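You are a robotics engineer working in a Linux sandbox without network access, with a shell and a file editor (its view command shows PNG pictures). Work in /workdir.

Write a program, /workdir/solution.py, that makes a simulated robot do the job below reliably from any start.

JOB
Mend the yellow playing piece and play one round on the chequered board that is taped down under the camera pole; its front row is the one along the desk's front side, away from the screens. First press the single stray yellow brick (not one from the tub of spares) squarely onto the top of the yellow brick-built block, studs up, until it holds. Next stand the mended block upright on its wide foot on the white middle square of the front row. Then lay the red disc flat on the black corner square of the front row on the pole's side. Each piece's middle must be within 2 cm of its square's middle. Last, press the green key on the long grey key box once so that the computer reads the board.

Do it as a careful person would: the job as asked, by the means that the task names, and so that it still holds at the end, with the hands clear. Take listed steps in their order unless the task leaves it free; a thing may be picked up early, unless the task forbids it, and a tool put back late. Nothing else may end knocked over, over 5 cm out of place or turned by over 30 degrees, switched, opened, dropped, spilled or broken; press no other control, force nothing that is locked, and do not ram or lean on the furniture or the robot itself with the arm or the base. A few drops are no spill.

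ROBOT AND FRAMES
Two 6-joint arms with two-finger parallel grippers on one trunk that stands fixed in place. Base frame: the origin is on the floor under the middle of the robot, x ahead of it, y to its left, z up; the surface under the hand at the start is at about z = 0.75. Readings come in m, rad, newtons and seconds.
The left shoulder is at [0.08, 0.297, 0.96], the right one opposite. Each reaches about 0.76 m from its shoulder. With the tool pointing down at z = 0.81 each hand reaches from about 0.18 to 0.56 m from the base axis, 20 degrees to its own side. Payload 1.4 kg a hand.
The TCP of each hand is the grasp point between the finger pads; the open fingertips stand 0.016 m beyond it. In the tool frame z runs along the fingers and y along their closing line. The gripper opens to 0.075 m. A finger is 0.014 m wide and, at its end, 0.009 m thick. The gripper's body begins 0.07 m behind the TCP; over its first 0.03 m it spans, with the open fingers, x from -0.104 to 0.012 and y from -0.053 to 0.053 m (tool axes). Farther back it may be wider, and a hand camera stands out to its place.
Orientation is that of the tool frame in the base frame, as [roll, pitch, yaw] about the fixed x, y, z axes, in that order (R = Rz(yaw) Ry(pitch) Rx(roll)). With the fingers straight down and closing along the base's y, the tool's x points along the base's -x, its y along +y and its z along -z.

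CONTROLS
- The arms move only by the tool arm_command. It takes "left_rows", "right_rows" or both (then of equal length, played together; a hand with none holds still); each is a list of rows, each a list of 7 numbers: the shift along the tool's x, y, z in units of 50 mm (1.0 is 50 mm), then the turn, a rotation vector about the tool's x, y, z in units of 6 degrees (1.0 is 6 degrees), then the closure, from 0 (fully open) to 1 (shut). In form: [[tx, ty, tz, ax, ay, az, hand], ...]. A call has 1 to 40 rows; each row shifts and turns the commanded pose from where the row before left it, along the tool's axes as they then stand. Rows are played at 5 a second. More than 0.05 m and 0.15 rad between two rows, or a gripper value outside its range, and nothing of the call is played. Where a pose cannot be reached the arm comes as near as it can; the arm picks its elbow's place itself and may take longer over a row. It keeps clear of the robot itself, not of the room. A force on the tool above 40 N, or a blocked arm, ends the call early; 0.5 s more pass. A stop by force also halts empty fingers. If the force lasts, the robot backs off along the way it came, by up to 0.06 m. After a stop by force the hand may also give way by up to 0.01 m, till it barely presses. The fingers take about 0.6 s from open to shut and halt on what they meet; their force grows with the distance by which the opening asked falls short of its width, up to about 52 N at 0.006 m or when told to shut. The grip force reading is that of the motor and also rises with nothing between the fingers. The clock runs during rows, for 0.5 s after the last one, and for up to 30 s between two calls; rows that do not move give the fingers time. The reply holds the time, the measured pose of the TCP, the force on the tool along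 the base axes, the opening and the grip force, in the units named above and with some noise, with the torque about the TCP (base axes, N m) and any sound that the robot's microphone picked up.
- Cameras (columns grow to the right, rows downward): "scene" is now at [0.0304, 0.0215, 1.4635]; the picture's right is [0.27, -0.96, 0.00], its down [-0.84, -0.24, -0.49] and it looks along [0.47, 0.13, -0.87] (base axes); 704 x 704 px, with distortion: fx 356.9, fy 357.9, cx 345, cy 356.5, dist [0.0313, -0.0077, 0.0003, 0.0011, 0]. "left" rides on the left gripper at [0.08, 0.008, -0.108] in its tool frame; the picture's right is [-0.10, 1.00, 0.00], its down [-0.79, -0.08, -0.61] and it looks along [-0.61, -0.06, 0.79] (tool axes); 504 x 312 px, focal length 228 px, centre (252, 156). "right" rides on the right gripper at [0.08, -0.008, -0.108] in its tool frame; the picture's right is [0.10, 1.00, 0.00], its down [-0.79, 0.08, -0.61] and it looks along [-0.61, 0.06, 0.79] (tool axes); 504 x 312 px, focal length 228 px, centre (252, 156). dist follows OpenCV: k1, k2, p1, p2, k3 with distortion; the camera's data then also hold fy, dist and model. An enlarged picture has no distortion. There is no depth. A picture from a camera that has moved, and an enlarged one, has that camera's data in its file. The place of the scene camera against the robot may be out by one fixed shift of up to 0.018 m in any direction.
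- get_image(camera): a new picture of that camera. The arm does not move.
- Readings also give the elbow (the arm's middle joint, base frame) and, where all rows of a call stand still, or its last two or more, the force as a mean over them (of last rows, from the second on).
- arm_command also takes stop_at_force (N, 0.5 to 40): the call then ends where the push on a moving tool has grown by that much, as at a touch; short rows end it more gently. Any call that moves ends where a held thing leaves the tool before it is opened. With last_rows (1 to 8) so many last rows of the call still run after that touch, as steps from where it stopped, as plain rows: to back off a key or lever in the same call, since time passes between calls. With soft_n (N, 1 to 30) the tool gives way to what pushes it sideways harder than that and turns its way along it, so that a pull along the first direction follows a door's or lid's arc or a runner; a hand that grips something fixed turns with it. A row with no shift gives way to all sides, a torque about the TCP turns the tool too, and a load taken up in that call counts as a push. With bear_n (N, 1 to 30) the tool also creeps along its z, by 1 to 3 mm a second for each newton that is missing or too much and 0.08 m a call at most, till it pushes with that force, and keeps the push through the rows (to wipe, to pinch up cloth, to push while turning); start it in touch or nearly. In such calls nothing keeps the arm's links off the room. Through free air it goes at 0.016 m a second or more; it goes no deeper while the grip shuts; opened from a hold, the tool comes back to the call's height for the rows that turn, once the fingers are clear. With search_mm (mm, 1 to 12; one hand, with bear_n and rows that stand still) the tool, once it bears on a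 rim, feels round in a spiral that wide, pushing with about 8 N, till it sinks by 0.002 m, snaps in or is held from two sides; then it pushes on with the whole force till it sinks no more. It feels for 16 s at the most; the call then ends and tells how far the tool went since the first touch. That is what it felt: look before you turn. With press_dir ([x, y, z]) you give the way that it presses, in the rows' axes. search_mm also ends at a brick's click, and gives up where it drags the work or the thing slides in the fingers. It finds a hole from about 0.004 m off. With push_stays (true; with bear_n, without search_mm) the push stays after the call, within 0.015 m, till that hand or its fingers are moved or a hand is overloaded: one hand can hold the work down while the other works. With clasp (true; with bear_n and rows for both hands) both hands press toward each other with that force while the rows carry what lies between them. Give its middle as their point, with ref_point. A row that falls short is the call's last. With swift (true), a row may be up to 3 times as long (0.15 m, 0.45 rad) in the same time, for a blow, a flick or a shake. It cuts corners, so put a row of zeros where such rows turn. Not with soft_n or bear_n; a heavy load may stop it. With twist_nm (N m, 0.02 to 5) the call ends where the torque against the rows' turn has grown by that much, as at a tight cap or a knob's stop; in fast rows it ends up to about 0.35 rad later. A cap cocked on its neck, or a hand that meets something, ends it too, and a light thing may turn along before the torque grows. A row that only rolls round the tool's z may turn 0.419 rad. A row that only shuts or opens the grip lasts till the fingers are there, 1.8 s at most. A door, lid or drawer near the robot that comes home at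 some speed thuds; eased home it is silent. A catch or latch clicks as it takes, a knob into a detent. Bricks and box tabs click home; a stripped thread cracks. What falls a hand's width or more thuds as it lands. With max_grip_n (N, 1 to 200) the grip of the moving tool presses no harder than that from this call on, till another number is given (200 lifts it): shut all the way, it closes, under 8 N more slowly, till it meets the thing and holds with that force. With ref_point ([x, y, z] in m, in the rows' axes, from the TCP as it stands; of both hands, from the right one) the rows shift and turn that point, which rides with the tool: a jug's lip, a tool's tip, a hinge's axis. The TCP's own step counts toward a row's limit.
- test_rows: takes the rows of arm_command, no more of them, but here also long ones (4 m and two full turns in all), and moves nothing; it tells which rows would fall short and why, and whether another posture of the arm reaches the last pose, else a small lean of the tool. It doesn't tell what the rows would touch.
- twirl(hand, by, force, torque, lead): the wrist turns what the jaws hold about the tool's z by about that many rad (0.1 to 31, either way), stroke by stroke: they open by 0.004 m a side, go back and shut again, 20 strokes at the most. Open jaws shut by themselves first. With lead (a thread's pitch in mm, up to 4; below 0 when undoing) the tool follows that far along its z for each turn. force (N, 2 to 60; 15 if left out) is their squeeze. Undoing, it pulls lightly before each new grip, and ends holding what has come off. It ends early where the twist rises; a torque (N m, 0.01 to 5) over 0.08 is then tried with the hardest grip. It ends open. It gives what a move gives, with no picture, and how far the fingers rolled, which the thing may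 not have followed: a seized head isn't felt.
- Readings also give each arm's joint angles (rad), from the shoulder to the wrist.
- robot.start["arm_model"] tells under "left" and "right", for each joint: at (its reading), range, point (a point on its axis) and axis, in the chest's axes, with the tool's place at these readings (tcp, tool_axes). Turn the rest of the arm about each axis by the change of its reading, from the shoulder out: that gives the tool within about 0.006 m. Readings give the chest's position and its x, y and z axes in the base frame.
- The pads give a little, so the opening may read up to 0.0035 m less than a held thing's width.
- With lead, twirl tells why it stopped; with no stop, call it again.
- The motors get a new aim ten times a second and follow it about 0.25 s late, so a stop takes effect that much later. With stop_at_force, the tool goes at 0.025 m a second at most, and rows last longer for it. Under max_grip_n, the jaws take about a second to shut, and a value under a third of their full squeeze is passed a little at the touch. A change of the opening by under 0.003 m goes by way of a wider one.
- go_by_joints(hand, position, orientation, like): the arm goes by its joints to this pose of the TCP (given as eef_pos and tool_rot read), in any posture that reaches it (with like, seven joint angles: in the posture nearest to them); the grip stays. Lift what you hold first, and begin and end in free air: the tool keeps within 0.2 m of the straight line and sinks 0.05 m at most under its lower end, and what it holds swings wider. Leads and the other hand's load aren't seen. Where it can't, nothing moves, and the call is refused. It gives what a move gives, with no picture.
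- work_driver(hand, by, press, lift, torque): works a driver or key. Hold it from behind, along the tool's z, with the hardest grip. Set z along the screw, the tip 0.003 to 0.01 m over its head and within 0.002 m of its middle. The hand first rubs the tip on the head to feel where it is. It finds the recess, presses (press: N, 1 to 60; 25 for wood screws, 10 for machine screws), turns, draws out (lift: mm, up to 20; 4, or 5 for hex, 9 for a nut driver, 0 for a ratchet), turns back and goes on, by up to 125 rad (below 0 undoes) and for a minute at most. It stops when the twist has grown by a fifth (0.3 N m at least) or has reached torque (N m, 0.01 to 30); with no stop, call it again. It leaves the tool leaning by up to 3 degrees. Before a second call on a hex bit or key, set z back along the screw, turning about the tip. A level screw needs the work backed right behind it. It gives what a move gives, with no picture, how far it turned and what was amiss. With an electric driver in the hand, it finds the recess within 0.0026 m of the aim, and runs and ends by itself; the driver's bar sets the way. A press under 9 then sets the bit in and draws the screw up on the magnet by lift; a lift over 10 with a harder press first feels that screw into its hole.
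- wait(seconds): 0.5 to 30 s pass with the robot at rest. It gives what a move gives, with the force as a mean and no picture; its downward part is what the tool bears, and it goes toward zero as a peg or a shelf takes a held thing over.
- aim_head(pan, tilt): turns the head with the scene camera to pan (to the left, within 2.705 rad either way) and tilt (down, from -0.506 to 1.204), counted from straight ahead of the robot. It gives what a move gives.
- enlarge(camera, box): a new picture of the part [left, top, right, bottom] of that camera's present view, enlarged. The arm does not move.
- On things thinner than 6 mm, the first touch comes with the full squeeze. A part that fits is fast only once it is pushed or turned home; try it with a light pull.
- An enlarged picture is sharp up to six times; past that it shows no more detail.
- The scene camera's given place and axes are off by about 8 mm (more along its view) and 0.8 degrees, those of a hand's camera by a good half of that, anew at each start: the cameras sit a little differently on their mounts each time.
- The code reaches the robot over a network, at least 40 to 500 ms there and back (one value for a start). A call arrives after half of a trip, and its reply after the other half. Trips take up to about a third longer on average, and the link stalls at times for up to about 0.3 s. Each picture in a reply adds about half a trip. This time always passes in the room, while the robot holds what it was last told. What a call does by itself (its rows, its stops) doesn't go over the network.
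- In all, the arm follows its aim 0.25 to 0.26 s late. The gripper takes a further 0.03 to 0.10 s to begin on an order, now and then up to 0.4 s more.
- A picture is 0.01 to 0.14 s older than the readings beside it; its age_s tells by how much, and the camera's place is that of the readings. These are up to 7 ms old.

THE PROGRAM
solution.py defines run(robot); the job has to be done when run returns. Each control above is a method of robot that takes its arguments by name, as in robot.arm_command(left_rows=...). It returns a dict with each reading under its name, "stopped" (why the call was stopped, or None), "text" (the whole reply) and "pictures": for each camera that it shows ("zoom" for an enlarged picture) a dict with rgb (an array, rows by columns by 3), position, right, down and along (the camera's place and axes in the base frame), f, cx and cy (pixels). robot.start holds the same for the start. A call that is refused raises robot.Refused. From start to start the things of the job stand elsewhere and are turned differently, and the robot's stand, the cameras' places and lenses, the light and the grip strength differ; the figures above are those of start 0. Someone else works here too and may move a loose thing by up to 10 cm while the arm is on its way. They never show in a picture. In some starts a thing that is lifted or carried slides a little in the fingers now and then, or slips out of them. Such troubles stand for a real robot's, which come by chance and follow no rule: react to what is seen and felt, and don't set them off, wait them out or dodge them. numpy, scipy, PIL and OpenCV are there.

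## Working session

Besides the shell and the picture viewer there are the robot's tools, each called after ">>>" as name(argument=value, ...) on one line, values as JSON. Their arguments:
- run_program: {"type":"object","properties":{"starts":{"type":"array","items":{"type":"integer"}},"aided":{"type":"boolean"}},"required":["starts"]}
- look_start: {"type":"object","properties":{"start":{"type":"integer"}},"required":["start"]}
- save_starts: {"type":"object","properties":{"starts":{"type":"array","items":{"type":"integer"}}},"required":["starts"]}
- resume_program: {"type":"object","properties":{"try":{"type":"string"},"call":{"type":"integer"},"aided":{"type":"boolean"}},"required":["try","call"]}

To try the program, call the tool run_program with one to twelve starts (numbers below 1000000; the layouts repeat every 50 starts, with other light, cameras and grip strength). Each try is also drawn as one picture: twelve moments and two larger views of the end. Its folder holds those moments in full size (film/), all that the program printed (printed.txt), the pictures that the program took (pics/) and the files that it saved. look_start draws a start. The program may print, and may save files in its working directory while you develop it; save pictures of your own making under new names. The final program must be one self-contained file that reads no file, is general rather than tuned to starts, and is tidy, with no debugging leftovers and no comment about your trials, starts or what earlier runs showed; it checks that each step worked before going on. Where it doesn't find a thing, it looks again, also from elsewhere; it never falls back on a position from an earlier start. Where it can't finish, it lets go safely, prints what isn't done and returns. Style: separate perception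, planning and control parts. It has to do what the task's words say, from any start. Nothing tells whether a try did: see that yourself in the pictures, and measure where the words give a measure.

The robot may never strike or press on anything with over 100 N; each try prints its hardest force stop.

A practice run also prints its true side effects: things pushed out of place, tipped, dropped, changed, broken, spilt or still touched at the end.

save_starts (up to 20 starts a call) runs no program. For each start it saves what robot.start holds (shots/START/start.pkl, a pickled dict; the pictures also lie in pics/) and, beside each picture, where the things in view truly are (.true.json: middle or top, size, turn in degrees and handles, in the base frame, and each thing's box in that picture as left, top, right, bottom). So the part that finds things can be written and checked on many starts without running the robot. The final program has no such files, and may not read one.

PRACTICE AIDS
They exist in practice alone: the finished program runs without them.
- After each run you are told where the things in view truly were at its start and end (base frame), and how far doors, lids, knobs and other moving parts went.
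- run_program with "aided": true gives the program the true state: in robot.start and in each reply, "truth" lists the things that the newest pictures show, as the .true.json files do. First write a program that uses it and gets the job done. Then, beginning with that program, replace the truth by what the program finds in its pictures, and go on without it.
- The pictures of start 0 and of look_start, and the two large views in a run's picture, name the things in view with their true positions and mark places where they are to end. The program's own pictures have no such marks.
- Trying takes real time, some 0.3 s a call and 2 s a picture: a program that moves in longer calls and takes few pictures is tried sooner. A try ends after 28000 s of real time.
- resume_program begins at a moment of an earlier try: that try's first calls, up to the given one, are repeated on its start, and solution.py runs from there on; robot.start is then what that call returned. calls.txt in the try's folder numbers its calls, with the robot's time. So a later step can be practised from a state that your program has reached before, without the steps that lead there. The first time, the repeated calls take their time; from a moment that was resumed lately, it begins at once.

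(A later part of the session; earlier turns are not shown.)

```bash
cd /workdir; cat src/d_find.py src/f_plan.py
```

```text
# ======================================================================================
# Perception: finding the things
# ======================================================================================

SEARCH_RADIUS = 0.9                            # around the robot's base
BLIND_STRIP = 0.205                            # nearer than this, the robot's foot hides things from the head
LOOSE_GAP = 1.25 * MM                          # under a brick that lies on the studs without being pressed home


def is_taped(view, board):
    """Whether strips of tape stick out beside the paper's corners."""
    ends = np.array([[[*(corner[:2] * (PAPER + offset * MM)), 0] for offset in (np.r_[4, -7], np.r_[-7, 4])]
                     for corner in CORNERS[::2]])
    grey = cv2.GaussianBlur(view.rgb.mean(2).astype(np.float32), (0, 0), 1)
    white = np.median(view.values_at(grey, apply(board, PATTERN_POINTS[PATTERN_WHITE > 0])))
    return (view.values_at(grey, apply(board, ends)).min(1) > 0.45 * white).sum() >= 2


def find_taped_board(camera):
    """The taped board's pose, but for quarter turns, or None."""
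    grid = np.arange(-SEARCH_RADIUS, SEARCH_RADIUS, 14 * MM)
    spots = np.array([(x, y, BOARD_LEVEL) for x in grid for y in grid if x > 0.1 and np.hypot(x, y) < SEARCH_RADIUS])
    poses = np.concatenate([[turn(Z * yaw)] * len(spots) for yaw in np.arange(6) * 15 * DEG])
    poses[:, :3, 3] = np.tile(spots, (6, 1))
    scores = pattern_scores(camera.look(), poses)
    while scores.max() > 0.4:
        guess = poses[scores.argmax()]
        scores[np.linalg.norm(poses[:, :3, 3] - guess[:3, 3], axis=1) < 0.12] = 0
        view = camera.look(guess[:3, 3], 0.32)
        board = fit_board(view, guess, (15 * MM, 20 * MM))
        if board is not None and is_taped(view, board):
            return board
    return None


def find_green_key(camera):
    """The pose of the row of keys that begins with a green one, or None."""
    fits = [(KEY_MERIT, None)]
    for spot in colour_spots(camera.look(), "green", Z * (KEY_BOX_LEVEL + KEY_HEIGHT)):
        if np.hypot(*spot[:2]) < SEARCH_RADIUS:
            view = camera.look(spot, 0.2)
            guesses = [shift(spot - Z * KEY_HEIGHT) @ turn(Z * yaw) for yaw in np.arange(0, 360, 3) * DEG]
            fits.append(EdgeFitter(view).search(KEYS, guesses, 6 * MM))
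    return max(fits, key=lambda fit: fit[0])[1]


def facing_front(board, keys):
    """The board turned so that its rows run along the desk, like the keys, and row -1 is in front."""
    back = np.cross(Z, keys[:3, 0])
    back *= np.sign(back @ board[:3, 3])
    return max((board @ turn(Z * quarter * np.pi / 2) for quarter in range(4)), key=lambda pose: pose[:3, 0] @ back)


def find_pole(view, board):
    """The foot of the dark upright pole beside the board, in the board's frame, or None."""
    feet = np.r_[np.arange(-0.2, -0.11, 2 * MM), np.arange(0.11, 0.2, 2 * MM)][:, None] * Y
    axes = apply(board, feet)[:, None] + np.linspace(0.04, 0.36, 60)[:, None] * Z
    across = unit(np.cross(axes - view.origin, Z))
    light = np.log(view.rgb.mean(2).astype(np.float32) + 10)
    left, core_left, core, core_right, right = (view.values_at(light, axes + across * offset * MM)
                                                for offset in (-17, -6, 0, 6, 17))
    ridge = np.clip(np.minimum(left, right) - np.median([core_left, core, core_right], 0), -0.3, 0.5).mean(1)
    return feet[ridge.argmax()] if ridge.max() > 0.2 else None


def is_on_board(spot, board):
    return (abs(apply(inverse(board), spot)[:2]) < PAPER + 20 * MM).all()


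def put_on_desk(view, piece, pose, board):
    """The pose turned about the camera and moved along the line of sight until the piece rests on desk or board."""
    resting = piece.settled(pose, np.zeros(3))
    middle = apply(turned_about(pose, difference(resting, pose)[3:], view.origin), piece.middle)
    level = BOARD_LEVEL if is_on_board(middle, board) else DESK_LEVEL
    height, sight = apply(resting, piece.middle)[2], middle - view.origin
    return piece.resting(resting, middle + sight * (level + height - middle[2]) / sight[2] - Z * height)


def lies_alone(view, spot, board):
    """Whether a spot is on the board or has bare desk around it, not the wall of a tub or a panel."""
    if is_on_board(spot, board):
        return True
    grey = view.rgb.min(2).astype(np.float32)
    black, white = np.percentile(view.values_at(grey, apply(board, PATTERN_POINTS)), [30, 85])
    around = view.values_at(grey, spot + circle(36) * np.arange(8, 76, 2)[:, None, None] * MM)
    return (around.max(0) < black + 0.15 * (white - black)).mean() > 1 / 3


def in_plain_sight(view, spot, board):
    return spot[0] > BLIND_STRIP and np.hypot(*spot[:2]) < SEARCH_RADIUS and lies_alone(view, spot, board)


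def in_blind_strip(view, spot, board):
    return spot[0] < BLIND_STRIP + 40 * MM and level_distance(spot, view.origin) < 0.3


def find_pieces(camera, board, wanted):
    """Every way, as evidence, piece and pose, in which a loose piece fits a spot in view that is wanted."""
    whole, fits = camera.look(), []
    for colour, pieces in (("yellow", (BRICK, BLOCK, MENDED)), ("red", (DISC,))):
        for spot in colour_spots(whole, colour, Z * (DESK_LEVEL + 10 * MM)):
            if wanted(whole, spot, board):
                view = camera.look(spot, 0.12)
                for piece in pieces:
                    guesses = piece.resting_poses(spot - Z * 10 * MM)
                    pose, evidence = fit_piece(view, piece, guesses, 30 * MM, camera.tilt_error)
                    if pose is not None and abs(apply(pose, piece.corners)[:, 2].min() - DESK_LEVEL) < 35 * MM:
                        fits.append((evidence, piece, put_on_desk(view, piece, pose, board)))
    return fits


def explain_fits(fits, priors):
    """The poses of the set of pieces that explains the fits best, or None if one of that set is missing.

    `priors` gives for each possible set the evidence that it has to begin with.
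    """
    explanations = []
    for pieces, total in priors.items():
        found = {}
        for evidence, piece, pose in sorted(fits, key=lambda fit: -fit[0]):
            alike = [apply(found[other], other.middle) for other in found if other.colour == piece.colour]
            is_apart = all(level_distance(apply(pose, piece.middle), middle) > 17 * MM for middle in alike)
            if piece in pieces and piece not in found and is_apart:
                found[piece], total = pose, total + evidence
        explanations.append((total, found if len(found) == len(pieces) else None))
    return max(explanations, key=lambda explanation: explanation[0])[1]


def spots_near(view, colour, point):
    """The patches of a colour near a point whose height is known better than its place, the nearest first."""
    weights = np.array([1, 1, 4])
    remoteness = lambda spot: np.linalg.norm((spot - point) * weights)
    return sorted((spot for spot in colour_spots(view, colour, point, weights) if remoteness(spot) < 80 * MM),
                  key=remoteness)


def sight_piece(camera, piece, expected, hidden=()):
    """A piece's pose as a hand camera sees it within some centimetres of a rough pose, or None."""
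    middle = apply(expected, piece.middle)
    for spot in spots_near(camera.look(hidden=hidden), piece.colour, middle):
        view = camera.look(spot, 0.1, hidden)
        guesses = [shift(spot - middle + unit(spot - view.origin) * depth) @ turned_about(expected, Z * yaw, middle)
                   for yaw in steps_within(min(20 * DEG, piece.symmetry), 10 * DEG)
                   for depth in steps_within(32 * MM, 8 * MM)]
        pose, _ = fit_piece(view, piece, guesses, 20 * MM, tilt=4 * DEG, depth=5 * MM)
        if pose is not None:
            return pose
    return None


def shows_tilt(piece, pose, eye):
    """A disc that is seen square on looks the same when it is tilted a little."""
    return piece is not DISC or unit(eye - pose[:3, 3]) @ pose[:3, 2] < np.cos(16 * DEG)


def track_piece(camera, piece, guesses, hidden=()):
    """A piece's pose as a hand camera sees it close to one of the guesses or else farther off, or None."""
    middles = apply(np.array(guesses), [piece.middle])[:, 0]
    view = camera.look(middles.mean(0), piece.span + 8 * MM + np.ptp(middles[:, 2]) / 2, hidden)
    tilt = 3 * DEG if shows_tilt(piece, guesses[0], view.origin) else 0
    fits = [fit_piece(view, piece, [guess], 8 * MM, tilt, depth=4 * MM) for guess in guesses]
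    pose, _ = max(fits, key=lambda fit: fit[1])
    return sight_piece(camera, piece, guesses[0], hidden) if pose is None else pose


def squared(piece, hold, axis):
    """A hold as it is when the pads lie flat on the piece."""
    line = hold[:3, :3] @ axis
    return turned_about(hold, np.cross(line, Y * np.sign(line[1])), apply(hold, piece.middle))


def gauge_hold(camera, tool, piece, grasp):
    """How a piece sits in the fingers, as its pose in the tool frame, or None if it is not seen there."""
    is_askew = lambda hold: piece is not DISC and abs(hold[1, :3] @ grasp.axis) < np.cos(7 * DEG)
    holds = [squared(piece, grasp.hold, grasp.axis)] + [grasp.hold] * int(is_askew(grasp.hold))
    near, far = ([tool @ turned_about(hold, Y * angle, Z * 10 * MM) for hold in holds for angle in angles]
                 for angles in (steps_within(6 * DEG, 3 * DEG), steps_within(48 * DEG, 6 * DEG)))
    view = camera.look(apply(tool @ grasp.hold, piece.middle), piece.span + 14 * MM)
    edges = EdgeFitter(view)
    fits = [edges.search(piece, near, 3 * MM)]
    if fits[0][0] < 0.7:
        slid, _ = fit_piece(view, piece, far, 14 * MM, tilt=3 * DEG, depth=4 * MM)
        fits += [] if slid is None else [(edges.score(piece, slid) - 0.04, slid)]
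    for score, pose in sorted(fits, key=lambda fit: -fit[0]):
        hold = inverse(tool) @ pose
        if score > HELD_MERIT and abs(apply(hold, piece.middle)[1]) < 4 * MM:
            return hold if is_askew(hold) and is_askew(grasp.hold) else squared(piece, hold, grasp.axis)
    return None


def gauge_seat(camera, brick, block, seat):
    """The block's pose and how far off its seat the brick is that rests on it, or None.

    Depth is the least sure part of a fit, so it is taken from the fact that the two touch.
    """
    view = camera.look(apply(block, MENDED.middle), MENDED.span + 8 * MM)
    score, brick = EdgeFitter(view).search(BRICK, [brick], 2 * MM)
    view.hide(BRICK.placed(brick))
    block, _ = fit_piece(view, BLOCK, [block], 8 * MM, tilt=3 * DEG, depth=4 * MM)
    if block is None or score < HELD_MERIT:
        return None
    placed, eye = inverse(block @ seat) @ brick, apply(inverse(block @ seat), view.origin)
    depth_error = eye * (placed[2, 3] - LOOSE_GAP) / eye[2]
    return block @ seat @ shift(depth_error) @ inverse(seat), difference(shift(-depth_error) @ placed, np.eye(4))


def sight_keys(camera, expected):
    """The pose of the row of keys as a hand camera sees it near a rough pose, or None."""
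    cap = apply(expected, Z * KEY_HEIGHT)
    for spot in spots_near(camera.look(), "green", cap):
        view = camera.look(spot + expected[:3, 0] * KEY_PITCH / 2, 0.12)
        guesses = poses_around(KEYS, shift(spot - cap) @ expected, view.origin, 4 * DEG, 6 * DEG, 24 * MM)
        merit, keys = EdgeFitter(view).search(KEYS, guesses, 5 * MM)
        if merit > KEY_MERIT:
            return keys
    return None


FINGERTIP = 16 * MM                            # beyond the TCP
HOUSING_RADIUS = 56 * MM                       # of the motors at the wrist, with a margin
FINGER_PLAY = 7 * MM                           # left open on each side of a piece
TIP_HEIGHTS = {BRICK: 4.5 * MM, BLOCK: 15 * MM, MENDED: 19 * MM, DISC: 0.0}
LEANS = np.arange(-10, 56, 5) * DEG
ROUGH_LEANS, ROUGH_SKEWS = np.arange(-30, 56, 10) * DEG, steps_within(14 * DEG, 14 * DEG)
AMPLE_SLACK, AMPLE_ROOM = 0.35, 14 * MM
EASY_SPOT = (0.32, 0.1)
FAIR_MERIT = 0.8                               # of a transfer that needs no piece to be moved aside first
RIGHTING_TURN = 75 * DEG                       # as far as the gripper can tip a piece; it falls the rest of the way
PLACING_TOLERANCE = 14 * MM
BRICK_SEAT = shift(Z * BLOCK.height)

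Obstacle = namedtuple("Obstacle", "pose size")
Grasp = namedtuple("Grasp", "hold axis width cost")          # hold: the piece's pose in the tool frame
Transfer = namedtuple("Transfer", "merit piece side grasp goal")

ROBOT_FOOT = Obstacle(shift([0, 0, 0.75]), np.array([0.33, 1.0, 0.28]))      # the arms keep out of this box


def raised(tool, height):
    """A tool pose moved up. At the robot's foot, which overhangs the desk, it backs out along the fingers."""
    backs_out = tool[0, 3] < BLIND_STRIP + 10 * MM and tool[0, 2] < 0
    return shift(height * (tool[:3, 2] / tool[2, 2] if backs_out else Z)) @ tool


def gripper_points(opening):
    """Points on the outside of the fingers, the gripper's body and the hand camera, and on its line of sight."""
    edges = [((5, 0, 15), (8, 0, -50)), ((7, 9, 12), (8, 24, -50)),
             ((-5, 0, 15), (-96, 0, -48)), ((-7, 9, 12), (-96, 20, -48))]
    finger = np.concatenate([np.linspace(*edge, 8) for edge in edges]) * MM + Y * opening / 2
    body = list(itertools.product(np.linspace(-104, 12, 6), np.linspace(-53, 53, 5), (-65, -100)))
    camera = CORNERS * [20, 28, 12] @ rotation(-Y * 38 * DEG).T + [87, 0, -117]
    sight = np.linspace([25, 0, -34], [80, 0, -108], 6)
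    return np.r_[finger, finger * [1, -1, 1], np.r_[body, camera, sight] * MM]


def piece_obstacles(piece, pose):
    boxes = piece.boxes or [(piece.middle, np.r_[2 * DISC_RADIUS, 2 * DISC_RADIUS, DISC_HEIGHT])]
    return [Obstacle(pose @ shift(middle + Z * MM), size + Z * 2 * MM) for middle, size in boxes]


def board_obstacles(board, pole):
    """The pole with its flange, and the screens behind the board."""
    return [Obstacle(board @ shift(pole), np.array([0.022, 0.022, 1.0])),
            Obstacle(board @ shift(pole), np.array([0.045, 0.045, 0.05])),
            Obstacle(board @ shift([0.21, 0, 0]), np.array([0.2, 0.8, 1.0]))]


def key_box_obstacle(keys):
    return Obstacle(keys @ shift([0.076, 0, -0.02]), np.array([0.2, 0.08, 0.04]))


def clearance(chain, tools, points, obstacles):
    """For each tool pose, the least distance of the tool's points and the wrist from the obstacles,
    and of the points behind the fingers from the desk."""
    placed = np.concatenate([apply(tools, points), chain.housings(tools)], -2)
    radii = np.r_[np.zeros(len(points)), HOUSING_RADIUS, HOUSING_RADIUS]
    room = placed[..., np.flatnonzero(points[:, 2] < -45 * MM), 2].min(-1) - DESK_LEVEL
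    for pose, size in obstacles:
        beyond = abs(apply(inverse(pose), placed)) - size / 2
        distance = np.linalg.norm(np.maximum(beyond, 0), axis=-1) + np.minimum(beyond.max(-1), 0)
        room = np.minimum(room, (distance - radii).min(-1))
    return room


def comfort(chain, tools, opening, obstacles):
    """1 or more where the joints and the gripper have ample room, below 0 where they have none."""
    values = chain.slack(tools) / AMPLE_SLACK
    near = values > 0
    if near.any():
        room = clearance(chain, tools[near], gripper_points(opening), obstacles)
        values[near] = np.minimum(values[near], room / AMPLE_ROOM)
    return values


def grasps_of(piece, pose, rough):
    """The ways of pinching a resting piece, the tool leaning about its closing line.

    Rough ones lean far back or are a little askew, which is good enough for moving it aside.
    """
    corners = apply(pose, piece.corners)
    bottom, top = corners[:, 2].min(), corners[:, 2].max()
    tips = bottom + (TIP_HEIGHTS[piece] if is_upright(pose) else 2 * MM)
    pinch = apply(pose, Z * max(piece.height / 2, piece.height - BRICK_SIZE[2]))
    contact = FINGERTIP - np.clip(top - tips, 12 * MM, 20 * MM) / 2
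    leans, skews = ROUGH_LEANS if rough else LEANS, ROUGH_SKEWS if rough and piece is not DISC else [0]
    for (axis, width), flip, lean, skew in itertools.product(piece.widths, (-1, 1), leans, skews):
        line = pose[:3, :3] @ axis
        if abs(line[2]) < 0.35:
            tool = tool_pose(pinch, heading(line) + flip * np.pi / 2 + skew, lean) @ shift(-Z * contact)
            tool[2, 3] = tips + FINGERTIP * np.cos(lean) + 3 * MM * abs(np.sin(lean))
            yield Grasp(inverse(tool) @ pose, axis, width, 0.2 * abs(lean) + abs(skew))


def plan_transfer(chains, piece, pose, grasps, goals, costs, obstacles, goal_obstacles, tried):
    """The arm, the grasp and the goal with which a piece is moved most comfortably, or None.

    Of two that are about as good, it is the one less like the transfers that were tried before.
    """
    transfers = []
    for grasp in grasps:
        opening, to_tool = grasp.width + 2 * FINGER_PLAY, inverse(grasp.hold)
        for side, chain in chains.items():
            pick = comfort(chain, (pose @ to_tool)[None], opening, obstacles)[0]
            if pick > 0:
                place = comfort(chain, goals @ to_tool, opening - 4 * MM, goal_obstacles)
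                merits = np.minimum(np.minimum(pick, place), 1) + 0.1 * (np.tanh(pick) + np.tanh(place))
                repeats = sum(old.side == side and old.grasp.hold[1, :3] @ grasp.hold[1, :3] > 0.8 for old in tried)
                merits = np.where(place > 0, merits - costs - grasp.cost - 0.1 * min(repeats, 3), -np.inf)
                if place.max() > 0:
                    transfers.append(Transfer(merits.max(), piece, side, grasp, goals[merits.argmax()]))
    return max(transfers, key=lambda transfer: transfer.merit, default=None)


def goals_on_block(block):
    """The brick's two poses on top of the block."""
    return np.array([block @ BRICK_SEAT @ turn(Z * yaw) for yaw in (0, np.pi)]), 0.0


def goals_on_square(square, offsets):
    """Poses near a square's middle, and costs that grow with the distance from the first offset."""
    options = list(itertools.product(offsets, np.arange(0, 360, 15) * DEG))
    goals = np.array([square @ shift(offset) @ turn(Z * yaw) for offset, yaw in options])
    return goals, np.array([np.linalg.norm(offset - offsets[0]) / (80 * MM) for offset, _ in options])


def righted(pose):
    """A piece's attitude after it has been tipped towards upright."""
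    axis = unit(np.cross(pose[:3, 2], Z)) if pose[2, 2] > -0.9 else pose[:3, 0]
    return turn(axis * RIGHTING_TURN) @ frame(pose[:3, :3])


def goals_on_desk(piece, attitude, spots):
    """Poses on free spots, and costs that favour the spots easiest to work at."""
    options = list(itertools.product(spots, np.arange(0, 360, 30) * DEG))
    goals = np.array([piece.resting(turn(Z * yaw) @ attitude, spot) for spot, yaw in options])
    return goals, np.array([3 * level_distance(spot, EASY_SPOT) for spot, _ in options])


class Layout:
    """Where the things on the desk are, and the transfers that can be planned among them."""

    def __init__(self, chains):
        self.chains = chains
        self.board = self.pole = self.keys = None
        self.pieces, self.tried = {}, defaultdict(list)

    def after(self, transfer):
        """The layout that a transfer would leave."""
        layout = copy.copy(self)
        layout.pieces = {**self.pieces, transfer.piece: transfer.goal}
        return layout

    def displace(self, step):
        self.board, self.keys = step @ self.board, step @ self.keys
        self.pieces = {piece: step @ pose for piece, pose in self.pieces.items()}

    def obstacles(self, *left_out):
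        fixed = [] if self.pole is None else board_obstacles(self.board, self.pole)
        if self.keys is not None and KEYS not in left_out:
            fixed.append(key_box_obstacle(self.keys))
        loose = [box for piece, pose in self.pieces.items() if piece not in left_out
                 for box in piece_obstacles(piece, pose)]
        return [ROBOT_FOOT, *fixed, *loose]

    def square(self, piece):
        """The middle of the square in the front row on which a piece belongs."""
        column = np.sign(self.pole[1]) if piece is DISC else 0
        return self.board @ shift([-SQUARE[0], column * SQUARE[1], 0])

    def is_placed(self, piece):
        pose = self.pieces.get(piece)
        return (pose is not None and is_upright(pose) and
                level_distance(pose[:3, 3], self.square(piece)[:3, 3]) < PLACING_TOLERANCE)

    def free_spots(self, piece):
        """Spots in front of the board that are well away from the other pieces."""
        spots = apply(self.board, list(itertools.product(np.arange(-0.32, -0.17, 0.035), np.arange(-0.3, 0.16, 0.05),
                                                         [DESK_LEVEL - BOARD_LEVEL])))
        others = [pose[:3, 3] for other, pose in self.pieces.items() if other is not piece]
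        return [spot for spot in spots if all(level_distance(spot, other) > 0.1 for other in others)]

    def transfer(self, piece, goals, costs, *landing_on, rough=False):
        pose = self.pieces[piece]
        return plan_transfer(self.chains, piece, pose, grasps_of(piece, pose, rough), goals, costs,
                             self.obstacles(piece), self.obstacles(piece, *landing_on), self.tried[piece])

    def to_goal(self, piece):
        """The transfer of a piece to where it belongs: the brick on the block, the others on their squares."""
        if piece is BRICK and MENDED in self.pieces:
            return self.off_the_stack()
        if piece is BRICK:
            return self.transfer(BRICK, *goals_on_block(self.pieces[BLOCK]), BLOCK)
        apart = np.sign(self.pole[1]) * Y * (1 if piece is DISC else -1)
        offsets = np.array([3 * apart, 3 * apart - 6 * X, 6 * apart]) * MM
        return self.transfer(piece, *goals_on_square(self.square(piece), offsets))

    def off_the_stack(self):
        """The transfer to a free spot of a brick that is on the block already but may be loose."""
        brick = self.pieces[MENDED] @ BRICK_SEAT
        goals, costs = goals_on_desk(BRICK, frame(brick[:3, :3]), self.free_spots(BRICK))
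        return plan_transfer(self.chains, BRICK, brick, grasps_of(BRICK, brick, False), goals, costs / 10,
                             self.obstacles(MENDED), self.obstacles(), self.tried[BRICK])

    def to_free_spot(self, piece):
        """The transfer that moves a piece aside. One that has fallen over is tipped up on the way if it can be."""
        pose, spots = self.pieces[piece], self.free_spots(piece)
        attitudes = [frame(pose[:3, :3])] if is_upright(pose) else [righted(pose), frame(pose[:3, :3])]
        transfers = (self.transfer(piece, *goals_on_desk(piece, attitude, spots), rough=True) for attitude in attitudes)
        return next(filter(None, transfers), None)

    def next_transfer(self, piece):
        """The transfer of a piece to its goal or one that has to prepare for it, and whether it is the former."""
        involved = [other for other in (BLOCK, BRICK, MENDED) if other in self.pieces] if piece is BRICK else [piece]
        for other in involved:
            if not is_upright(self.pieces[other]):
                return self.to_free_spot(other), False
        merit = lambda transfer: -1 if transfer is None else min(transfer.merit, 1)
        direct = self.to_goal(piece)
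        if merit(direct) < FAIR_MERIT:
            moves = [move for move in map(self.to_free_spot, involved) if move is not None]
            prospects = [merit(self.after(move).to_goal(piece)) + 0.1 * merit(move) for move in moves]
            if moves and (direct is None or max(prospects) > merit(direct) + 0.3):
                return moves[np.argmax(prospects)], False
        return direct, True


def plan_key_press(chains, cap, obstacles):
    """The arm and the tool pose that put the shut fingertips on a key's cap."""
    options = list(itertools.product(np.arange(0, 360, 10) * DEG, LEANS[LEANS >= 0]))
    tools = np.array([tool_pose(cap, yaw, lean) @ shift([-3 * MM * bool(lean), 0, -FINGERTIP])
                      for yaw, lean in options])
    plans = []
    for side, chain in chains.items():
        values = comfort(chain, tools, 0, obstacles)
        merits = np.minimum(values, 1) + 0.1 * np.tanh(values) - 0.2 * np.array(options)[:, 1]
        merits -= 0.05 * abs(chain.solve(tools)[:, -1])
        plans.append((merits.max(), side, tools[merits.argmax()]))
    return max(plans, key=lambda plan: plan[0])


def straight_way(start, goal, step):
    """Poses on the line to a goal, a row apart."""
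    way = difference(goal, start)
    count = int(np.ceil(max(np.linalg.norm(way[:3]) / step, np.linalg.norm(way[3:]) / 0.1, 1)))
    return [displaced(start, way * (i + 1) / count) for i in range(count)]


def plan_route(chain, start, goal, points, obstacles):
    """Waypoints to a goal. They follow the joints, raised or drawn in as far as the obstacles ask."""
    shares = np.linspace(0, 1, int(abs(chain.solve(goal) - chain.solve(start)).max() / 0.06) + 3)
    direct = np.array([chain.forward(chain.solve(start) * (1 - s) + chain.solve(goal) * s)[0] for s in shares])
    direct[[0, -1]] = start, goal
    inward = unit((chain.turret - direct[:, :3, 3]) * [1, 1, 0]) * np.sqrt(np.sin(np.pi * shares).clip(0))[:, None]
    routes = []
    for lift, pull in sorted(itertools.product((0, 0.02, 0.05, 0.08), (0, 0.04, 0.08)), key=sum):
        route = direct.copy()
        heights = np.maximum([start[2, 3], goal[2, 3]], min(start[2, 3], goal[2, 3]) + lift)
        route[:, 2, 3] = np.interp(shares, [0, 1], heights)
        route[:, :3, 3] += inward * pull
        routes.append(route)
    room = lambda poses: np.array([clearance(chain, poses, points, obstacles).min(), 0.1 * chain.slack(poses).min()])
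    wanted = np.minimum([25 * MM, 3 * MM], room(direct[[0, -1]]) - 2 * MM)
    return [*max([*routes, direct], key=lambda route: np.minimum(room(route), wanted).sum()), goal]
```

```bash
cd /workdir; cat src/a_geom.py src/b_shapes.py src/e_chain.py
```

```text
"""Mend the yellow block, set it and the red disc on the taped board, press the green key.

The file has four parts: geometry, perception, planning and control. Poses are 4 x 4
matrices in the base frame, lengths are in metres and angles in radians.
"""
import copy
import functools
import itertools
from collections import defaultdict, namedtuple

import cv2
import numpy as np
from scipy.ndimage import gaussian_filter1d
from scipy.optimize import minimize
from scipy.spatial.transform import Rotation

# ======================================================================================
# Geometry
# ======================================================================================

MM = 0.001
DEG = np.pi / 180
X, Y, Z = np.eye(3)
CORNERS = np.array(list(itertools.product((-1, 1), repeat=3)))


def rotation(vector):
    """The matrix of a rotation vector."""
    return cv2.Rodrigues(np.asarray(vector, float))[0]


def rotvec(matrix):
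    """The rotation vector of a matrix."""
    return Rotation.from_matrix(matrix).as_rotvec()


def frame(axes=np.eye(3), origin=(0, 0, 0)):
    pose = np.eye(4)
    pose[:3, :3], pose[:3, 3] = axes, origin
    return pose


def turn(vector):
    return frame(rotation(vector))


def shift(vector):
    return frame(origin=vector)


def inverse(pose):
    return np.linalg.inv(pose)


def apply(pose, points):
    """Points of a pose's frame in its parent frame; with a stack of poses, once for each."""
    origin = pose[:3, 3] if pose.ndim == 2 else pose[..., None, :3, 3]
    return np.asarray(points) @ np.swapaxes(pose[..., :3, :3], -1, -2) + origin


def turned_about(pose, vector, point):
    """The pose after a rotation about a point, both given in the pose's parent frame."""
    return shift(point) @ turn(vector) @ shift(-np.asarray(point)) @ pose


def difference(goal, pose):
    """Shift and rotation vector, along the base axes, that take a pose to a goal."""
    return np.r_[goal[:3, 3] - pose[:3, 3], rotvec(goal[:3, :3] @ pose[:3, :3].T)]


def displaced(pose, step):
    """The pose after a step as `difference` gives it."""
    return frame(rotation(step[3:]) @ pose[:3, :3], pose[:3, 3] + step[:3])


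def dot(a, b):
    return (a * b).sum(-1)


def unit(vector):
    return vector / (np.linalg.norm(vector, axis=-1, keepdims=True) + 1e-12)


def heading(vector):
    return np.arctan2(vector[1], vector[0])


def level_distance(a, b):
    return float(np.hypot(a[0] - b[0], a[1] - b[1]))


def circle(count):
    angles = np.linspace(0, 2 * np.pi, count, endpoint=False)
    return np.c_[np.cos(angles), np.sin(angles), np.zeros(count)]


def steps_within(limit, step):
    """Evenly spaced values from -limit to limit, zero among them."""
    count = int(round(limit / step))
    return np.linspace(-limit, limit, 2 * count + 1) if count else [0]


# ======================================================================================
# Perception: what the things look like
# ======================================================================================

DESK_LEVEL = 0.75
BOARD_LEVEL = DESK_LEVEL + 3 * MM
KEY_BOX_LEVEL = DESK_LEVEL + 30 * MM

STUD_PITCH, BRICK_WALL = 8 * MM, 1.2 * MM
BRICK_SIZE = np.array([31.8, 15.8, 9.6]) * MM
DISC_RADIUS, DISC_HEIGHT = 24.5 * MM, 6 * MM
SQUARE = np.array([59, 58]) * MM               # in depth, along a row
PAPER = 1.5 * SQUARE + 11 * MM                 # half the board with its white margin
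KEY_PITCH, KEY_RECESS, KEY_CAP, KEY_HEIGHT = 34 * MM, 25.5 * MM, 20.6 * MM, 5 * MM


def line_edge(a, b, spacing, facing):
    """An edge is a stack of points, their tangents and the way they face (zero for any way)."""
    points = np.linspace(a, b, int(np.linalg.norm(b - a) / spacing) + 2)[1:-1]
    return np.stack(np.broadcast_arrays(points, unit(b - a), facing))


def ring_edge(middle, radius, count, facing):
    ring = circle(count)
    return np.stack(np.broadcast_arrays(middle + radius * ring, np.cross(ring, Z), facing))


def box_edges(middle, size, spacing=0.9 * MM, facing=0 * Z):
    corners = np.unique(middle + CORNERS * size / 2, axis=0)
    return [line_edge(a, b, spacing, facing) for a, b in itertools.combinations(corners, 2)
            if np.count_nonzero(a != b) == 1]


class Shape:
    """A rigid thing as its edges and the boxes (middle, size) that can hide them."""

    def __init__(self, edges, boxes=(), middle=(0, 0, 0)):
        self.points, self.tangents, self.facing = np.concatenate(edges, 1)
        self.boxes, self.middle = boxes, np.array(middle, float)

    def visible_edges(self, pose, eye):
        """Points and tangents, in the shape's frame, of the edges that an eye can see."""
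        sight = unit(apply(inverse(pose), eye) - self.points) + 1e-9
        seen = (dot(self.facing, sight) > 0.12) | ~self.facing.any(1)
        for middle, size in self.boxes:
            near = (middle - size / 2 + 1e-5 - self.points) / sight
            far = (middle + size / 2 - 1e-5 - self.points) / sight
            enters, leaves = np.minimum(near, far).max(1), np.maximum(near, far).min(1)
            seen &= ~((enters < leaves) & (leaves > 0))
        return self.points[seen], self.tangents[seen]


class Piece(Shape):
    """A loose thing. Its origin lies in the middle of its underside.

    `solids` are the corners of its convex parts and `attitudes` the turns in which it can lie,
    upright first. `widths` pairs each axis along which it can be pinched with its width there.
    """

    def __init__(self, name, colour, height, edges, boxes, solids, widths, downs, symmetry):
        super().__init__(edges, boxes, Z * height / 2)
        self.name, self.colour, self.height = name, colour, height
        self.solids, self.corners = solids, np.concatenate(solids)
        self.span = np.linalg.norm(np.ptp(self.corners, axis=0))
        self.widths, self.symmetry = widths, symmetry
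        self.attitudes = [np.eye(4)] + [turn(unit(np.cross(Z, down) + 1e-9 * X) * np.arccos(-unit(down)[2]))
                                        for down in downs]

    def placed(self, pose):
        return [apply(pose, solid) for solid in self.solids]

    def resting(self, attitude, spot):
        """The pose in which the piece lies on a spot, turned as the attitude is."""
        middle, lowest = apply(attitude, self.middle), apply(attitude, self.corners)[:, 2].min()
        return shift(spot - [middle[0], middle[1], lowest]) @ attitude

    def settled(self, pose, spot):
        """The resting pose on a spot that is nearest to a measured pose."""
        mirrored = [attitude[2, :3] * [side, side, 1] for attitude in self.attitudes for side in (1, -1)]
        up = pose[:3, :3] @ max(mirrored, key=lambda axis: axis @ pose[2, :3])
        return self.resting(turn(np.cross(up, Z)) @ frame(pose[:3, :3]), spot)

    def resting_poses(self, spot):
        """Every way in which the piece can lie on a spot."""
        poses = []
        for attitude in self.attitudes:
            period = self.symmetry if abs(attitude[2, 2]) > 0.99 else 2 * np.pi
            poses += [self.resting(turn(Z * yaw) @ attitude, spot) for yaw in np.arange(0, period, 10 * DEG)]
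        return poses


def is_upright(pose):
    return pose[2, 2] > np.cos(20 * DEG)


def brick_piece(name, storeys):
    """The single brick (no storeys), or a foot of two bricks with so many storeys on it."""
    height = (storeys + 1) * BRICK_SIZE[2]
    columns = STUD_PITCH * np.array([-1.5, -0.5, 0.5, 1.5])
    studs = [(x, y, height) for x in columns for y in columns[1:3]]
    seats = [(0, 0, level * BRICK_SIZE[2]) for level in range(bool(storeys), storeys + 1)]
    if storeys:
        seats += [(0, -STUD_PITCH, 0), (0, STUD_PITCH, 0)]
        studs += [(x, y, BRICK_SIZE[2]) for x in columns for y in columns[::3]]
    boxes = [(seat + Z * BRICK_SIZE[2] / 2, BRICK_SIZE) for seat in seats]
    solids = [middle + CORNERS * size / 2 for middle, size in boxes]
    edges = [edge for box in boxes for edge in box_edges(*box)]
    for stud in np.array(studs):
        solids.append(np.r_[circle(8), circle(8) + Z * 0.75] * 2.4 * MM + stud)
        edges += [ring_edge(stud + Z * 1.8 * MM, 2.35 * MM, 16, Z), ring_edge(stud + Z * 1.8 * MM, 0.85 * MM, 8, Z),
                  ring_edge(stud, 2.4 * MM, 16, circle(16))]
    for seat in np.array([seat for seat in seats if seat[2] == 0]):
        edges += box_edges(seat, (BRICK_SIZE - 2 * BRICK_WALL) * (X + Y), facing=-Z)
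        edges += [ring_edge(seat + X * x * STUD_PITCH, r * MM, 20, -Z) for x in (-1, 0, 1) for r in (2.4, 3.2)]
    flank = Y * storeys * BRICK_SIZE[2] + Z * STUD_PITCH if storeys else Y
    return Piece(name, "yellow", height, edges, boxes, solids, widths=[(X, BRICK_SIZE[0]), (Y, BRICK_SIZE[1])],
                 downs=[flank, X, Z], symmetry=np.pi)


def disc_piece():
    rim = circle(32) * DISC_RADIUS
    edges = [ring_edge(Z * (DISC_HEIGHT - 0.3 * MM), DISC_RADIUS - 0.2 * MM, 120, Z),
             *(ring_edge(Z * z, DISC_RADIUS - 0.2 * MM, 90, circle(90)) for z in (0.3 * MM, DISC_HEIGHT - 0.3 * MM))]
    return Piece("disc", "red", DISC_HEIGHT, edges, [], [np.r_[rim, rim + Z * DISC_HEIGHT]],
                 widths=[(axis, 2 * DISC_RADIUS) for axis in circle(24)[:12]], downs=[], symmetry=1 * DEG)


def board_shape():
    """The board; its origin lies in the middle square and x runs from the front row to the back."""
    edges = box_edges(np.zeros(3), np.r_[2 * PAPER, 0], 3 * MM)
    for row, column in ((0, 0), (-1, -1), (-1, 1), (1, -1), (1, 1)):
        edges += box_edges(np.r_[SQUARE * [row, column], 0], np.r_[SQUARE, 0], 2 * MM)
    return Shape(edges)


def key_shape():
    """Three keys in a row along x; the origin lies on the box's top, under the first."""
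    edges, boxes = [], []
    for place in np.arange(3)[:, None] * X * KEY_PITCH:
        edges += box_edges(place, (X + Y) * KEY_RECESS)
        edges += box_edges(place + Z * (KEY_HEIGHT - 0.7 * MM), (X + Y) * KEY_CAP)
        boxes.append((place + Z * 2 * MM, (X + Y) * KEY_CAP + Z * 4 * MM))
    return Shape(edges, boxes)


BRICK, BLOCK, MENDED = brick_piece("brick", 0), brick_piece("block", 2), brick_piece("mended block", 3)
DISC, BOARD, KEYS = disc_piece(), board_shape(), key_shape()

FINGER_EDGES = np.array([                      # tool x, distance behind the pad, tool z
    [[6.1, 0.2, -2.4], [6.2, 3.3, -52.4]],
    [[5.2, 0.0, 14.5], [-3.8, 0.0, 14.6]],
    [[-8.5, -0.3, 11.1], [-37.7, 1.2, -21.6]],
    [[7.7, 2.2, 9.6], [7.9, 5.6, -10.3]],
    [[8.1, 6.3, -15.3], [8.1, 16.7, -40.0]]]) * MM
FINGER_EDGE_POINTS = (20, 4, 14, 10, 14)


def gripper_solids(tool, opening):
    """The corners of the two fingers and of the body behind them, for masking what they hide."""
    finger = np.r_[FINGER_EDGES.reshape(-1, 3), [[-45 * MM, 18 * MM, -52 * MM]]] + Y * opening / 2
    body = (CORNERS * [55, 53, 20] + [-47, 0, -75]) * MM
    return [apply(tool, solid) for solid in (finger, finger * [1, -1, 1], body)]


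# ======================================================================================
# Planning
# ======================================================================================

MOVING_JOINTS = [0, 1, 3, 4, 5, 6]
JOINT_STIFFNESS = np.array([80, 80, 80, 10, 10, 10])      # N m / rad
FINGERS_DOWN = turn(Y * np.pi)


def tool_pose(position, yaw, lean=0.0):
    """Fingers down with the hand camera behind; a lean points the fingers forward."""
    return shift(position) @ turn(Z * yaw) @ turn(-Y * lean) @ FINGERS_DOWN


class Chain:
    """The kinematics of one arm: a turret, three parallel joints and two at the wrist."""

    def __init__(self, start, side):
        model = start["arm_model"][side]
        chest = frame(np.array(start["chest axes"]).T, start["chest position"])
        self.rest = np.array(model["at"])[MOVING_JOINTS]
        self.low, self.high = np.array(model["range"])[MOVING_JOINTS].T
        self.points = apply(chest, np.array(model["point"])[MOVING_JOINTS])
        self.axes = unit(np.array(model["axis"])[MOVING_JOINTS] @ chest[:3, :3].T)
        self.tool = chest @ frame(np.array(model["tool_axes"]).T, model["tcp"])
        self.tool[:3, :3] = Rotation.from_matrix(self.tool[:3, :3]).as_matrix()
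        self.turret, shoulder, elbow, forearm_end, hand_joint, roll_joint = self.points
        wrist = hand_joint + self.axes[4] * dot(roll_joint - hand_joint, self.axes[4])
        self.wrist_in_tool = apply(inverse(self.tool), wrist)
        outward, mirror = np.cross(self.axes[1], Z), -np.sign(self.axes[0, 2])
        self.senses = np.array([mirror, 1, 1, 1, mirror, mirror])
        flat = lambda vector: dot(vector, outward) + 1j * dot(vector, Z)
        self.shoulder = flat(shoulder - self.turret)
        self.wrist_link = flat(wrist - forearm_end) / flat(mirror * self.axes[4])
        self.hinge_length = np.linalg.norm(hand_joint - wrist)
        self.upper_arm, self.forearm = abs(flat(elbow - shoulder)), abs(flat(forearm_end - elbow))
        self.zero = self.rest - self.senses * self._link_angles(self.tool)

    def forward(self, angles):
        """The tool's pose and the Jacobian."""
        axes, origin = np.eye(3), np.zeros(3)
        places, directions = np.zeros((2, 6, 3))
        for i, (point, axis) in enumerate(zip(self.points, self.axes)):
            places[i], directions[i] = axes @ point + origin, axes @ axis
            axes = axes @ rotation(axis * (angles[i] - self.rest[i]))
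            origin = places[i] - axes @ point
        pose = frame(axes, origin) @ self.tool
        return pose, np.r_[np.cross(directions, pose[:3, 3] - places).T, directions.T]

    def _wrist(self, poses):
        """The wrist's place from the turret, the axis of the parallel joints and that of the wrist's hinge."""
        wrist = poses[..., :3, :3] @ self.wrist_in_tool + poses[..., :3, 3] - self.turret
        across = unit(np.cross(Z, wrist))
        return wrist, across, unit(np.cross(poses[..., :3, 2], across))

    def housings(self, poses):
        """The middles of the two motor housings at the wrist, for each tool pose."""
        wrist, across, hinge = self._wrist(poses)
        offsets = hinge * self.hinge_length, np.cross(hinge, across) * abs(self.wrist_link)
        return np.stack([self.turret + wrist + offset for offset in offsets], -2)

    def _link_angles(self, poses):
        wrist, across, hinge = self._wrist(poses)
        outward, back, camera_side = np.cross(across, Z), -poses[..., :3, 2], poses[..., :3, 0]
        flat = lambda vector: dot(vector, outward) + 1j * dot(vector, Z)
        reach = flat(wrist) - self.wrist_link * flat(hinge) - self.shoulder
        cosine = (abs(reach) ** 2 - self.upper_arm ** 2 - self.forearm ** 2) / (2 * self.upper_arm * self.forearm)
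        bend = np.arccos(np.clip(cosine, -1, 1))
        upper = np.angle(reach) + np.angle(self.upper_arm + self.forearm * np.exp(1j * bend))
        return np.stack([-np.arctan2(outward[..., 1], outward[..., 0]), -upper, bend,
                         upper - bend - np.angle(flat(hinge)), -np.arcsin(np.clip(dot(back, across), -1, 1)),
                         np.arctan2(dot(camera_side, np.cross(hinge, back)), -dot(camera_side, hinge))], -1)

    def solve(self, poses):
        """Joint angles for any number of tool poses; out of reach, the elbow is straight."""
        return self.senses * self._link_angles(poses) + self.zero

    def slack(self, poses):
        """How far, in radians, the most cramped joint stays from its limit or from a straight elbow."""
        angles = self.solve(poses)
        room = np.minimum(angles - self.low, self.high - angles)
        room[..., 2] = np.minimum(room[..., 2], (angles[..., 2] - self.zero[2] - 0.2) / 2)
        return room.min(-1)
```

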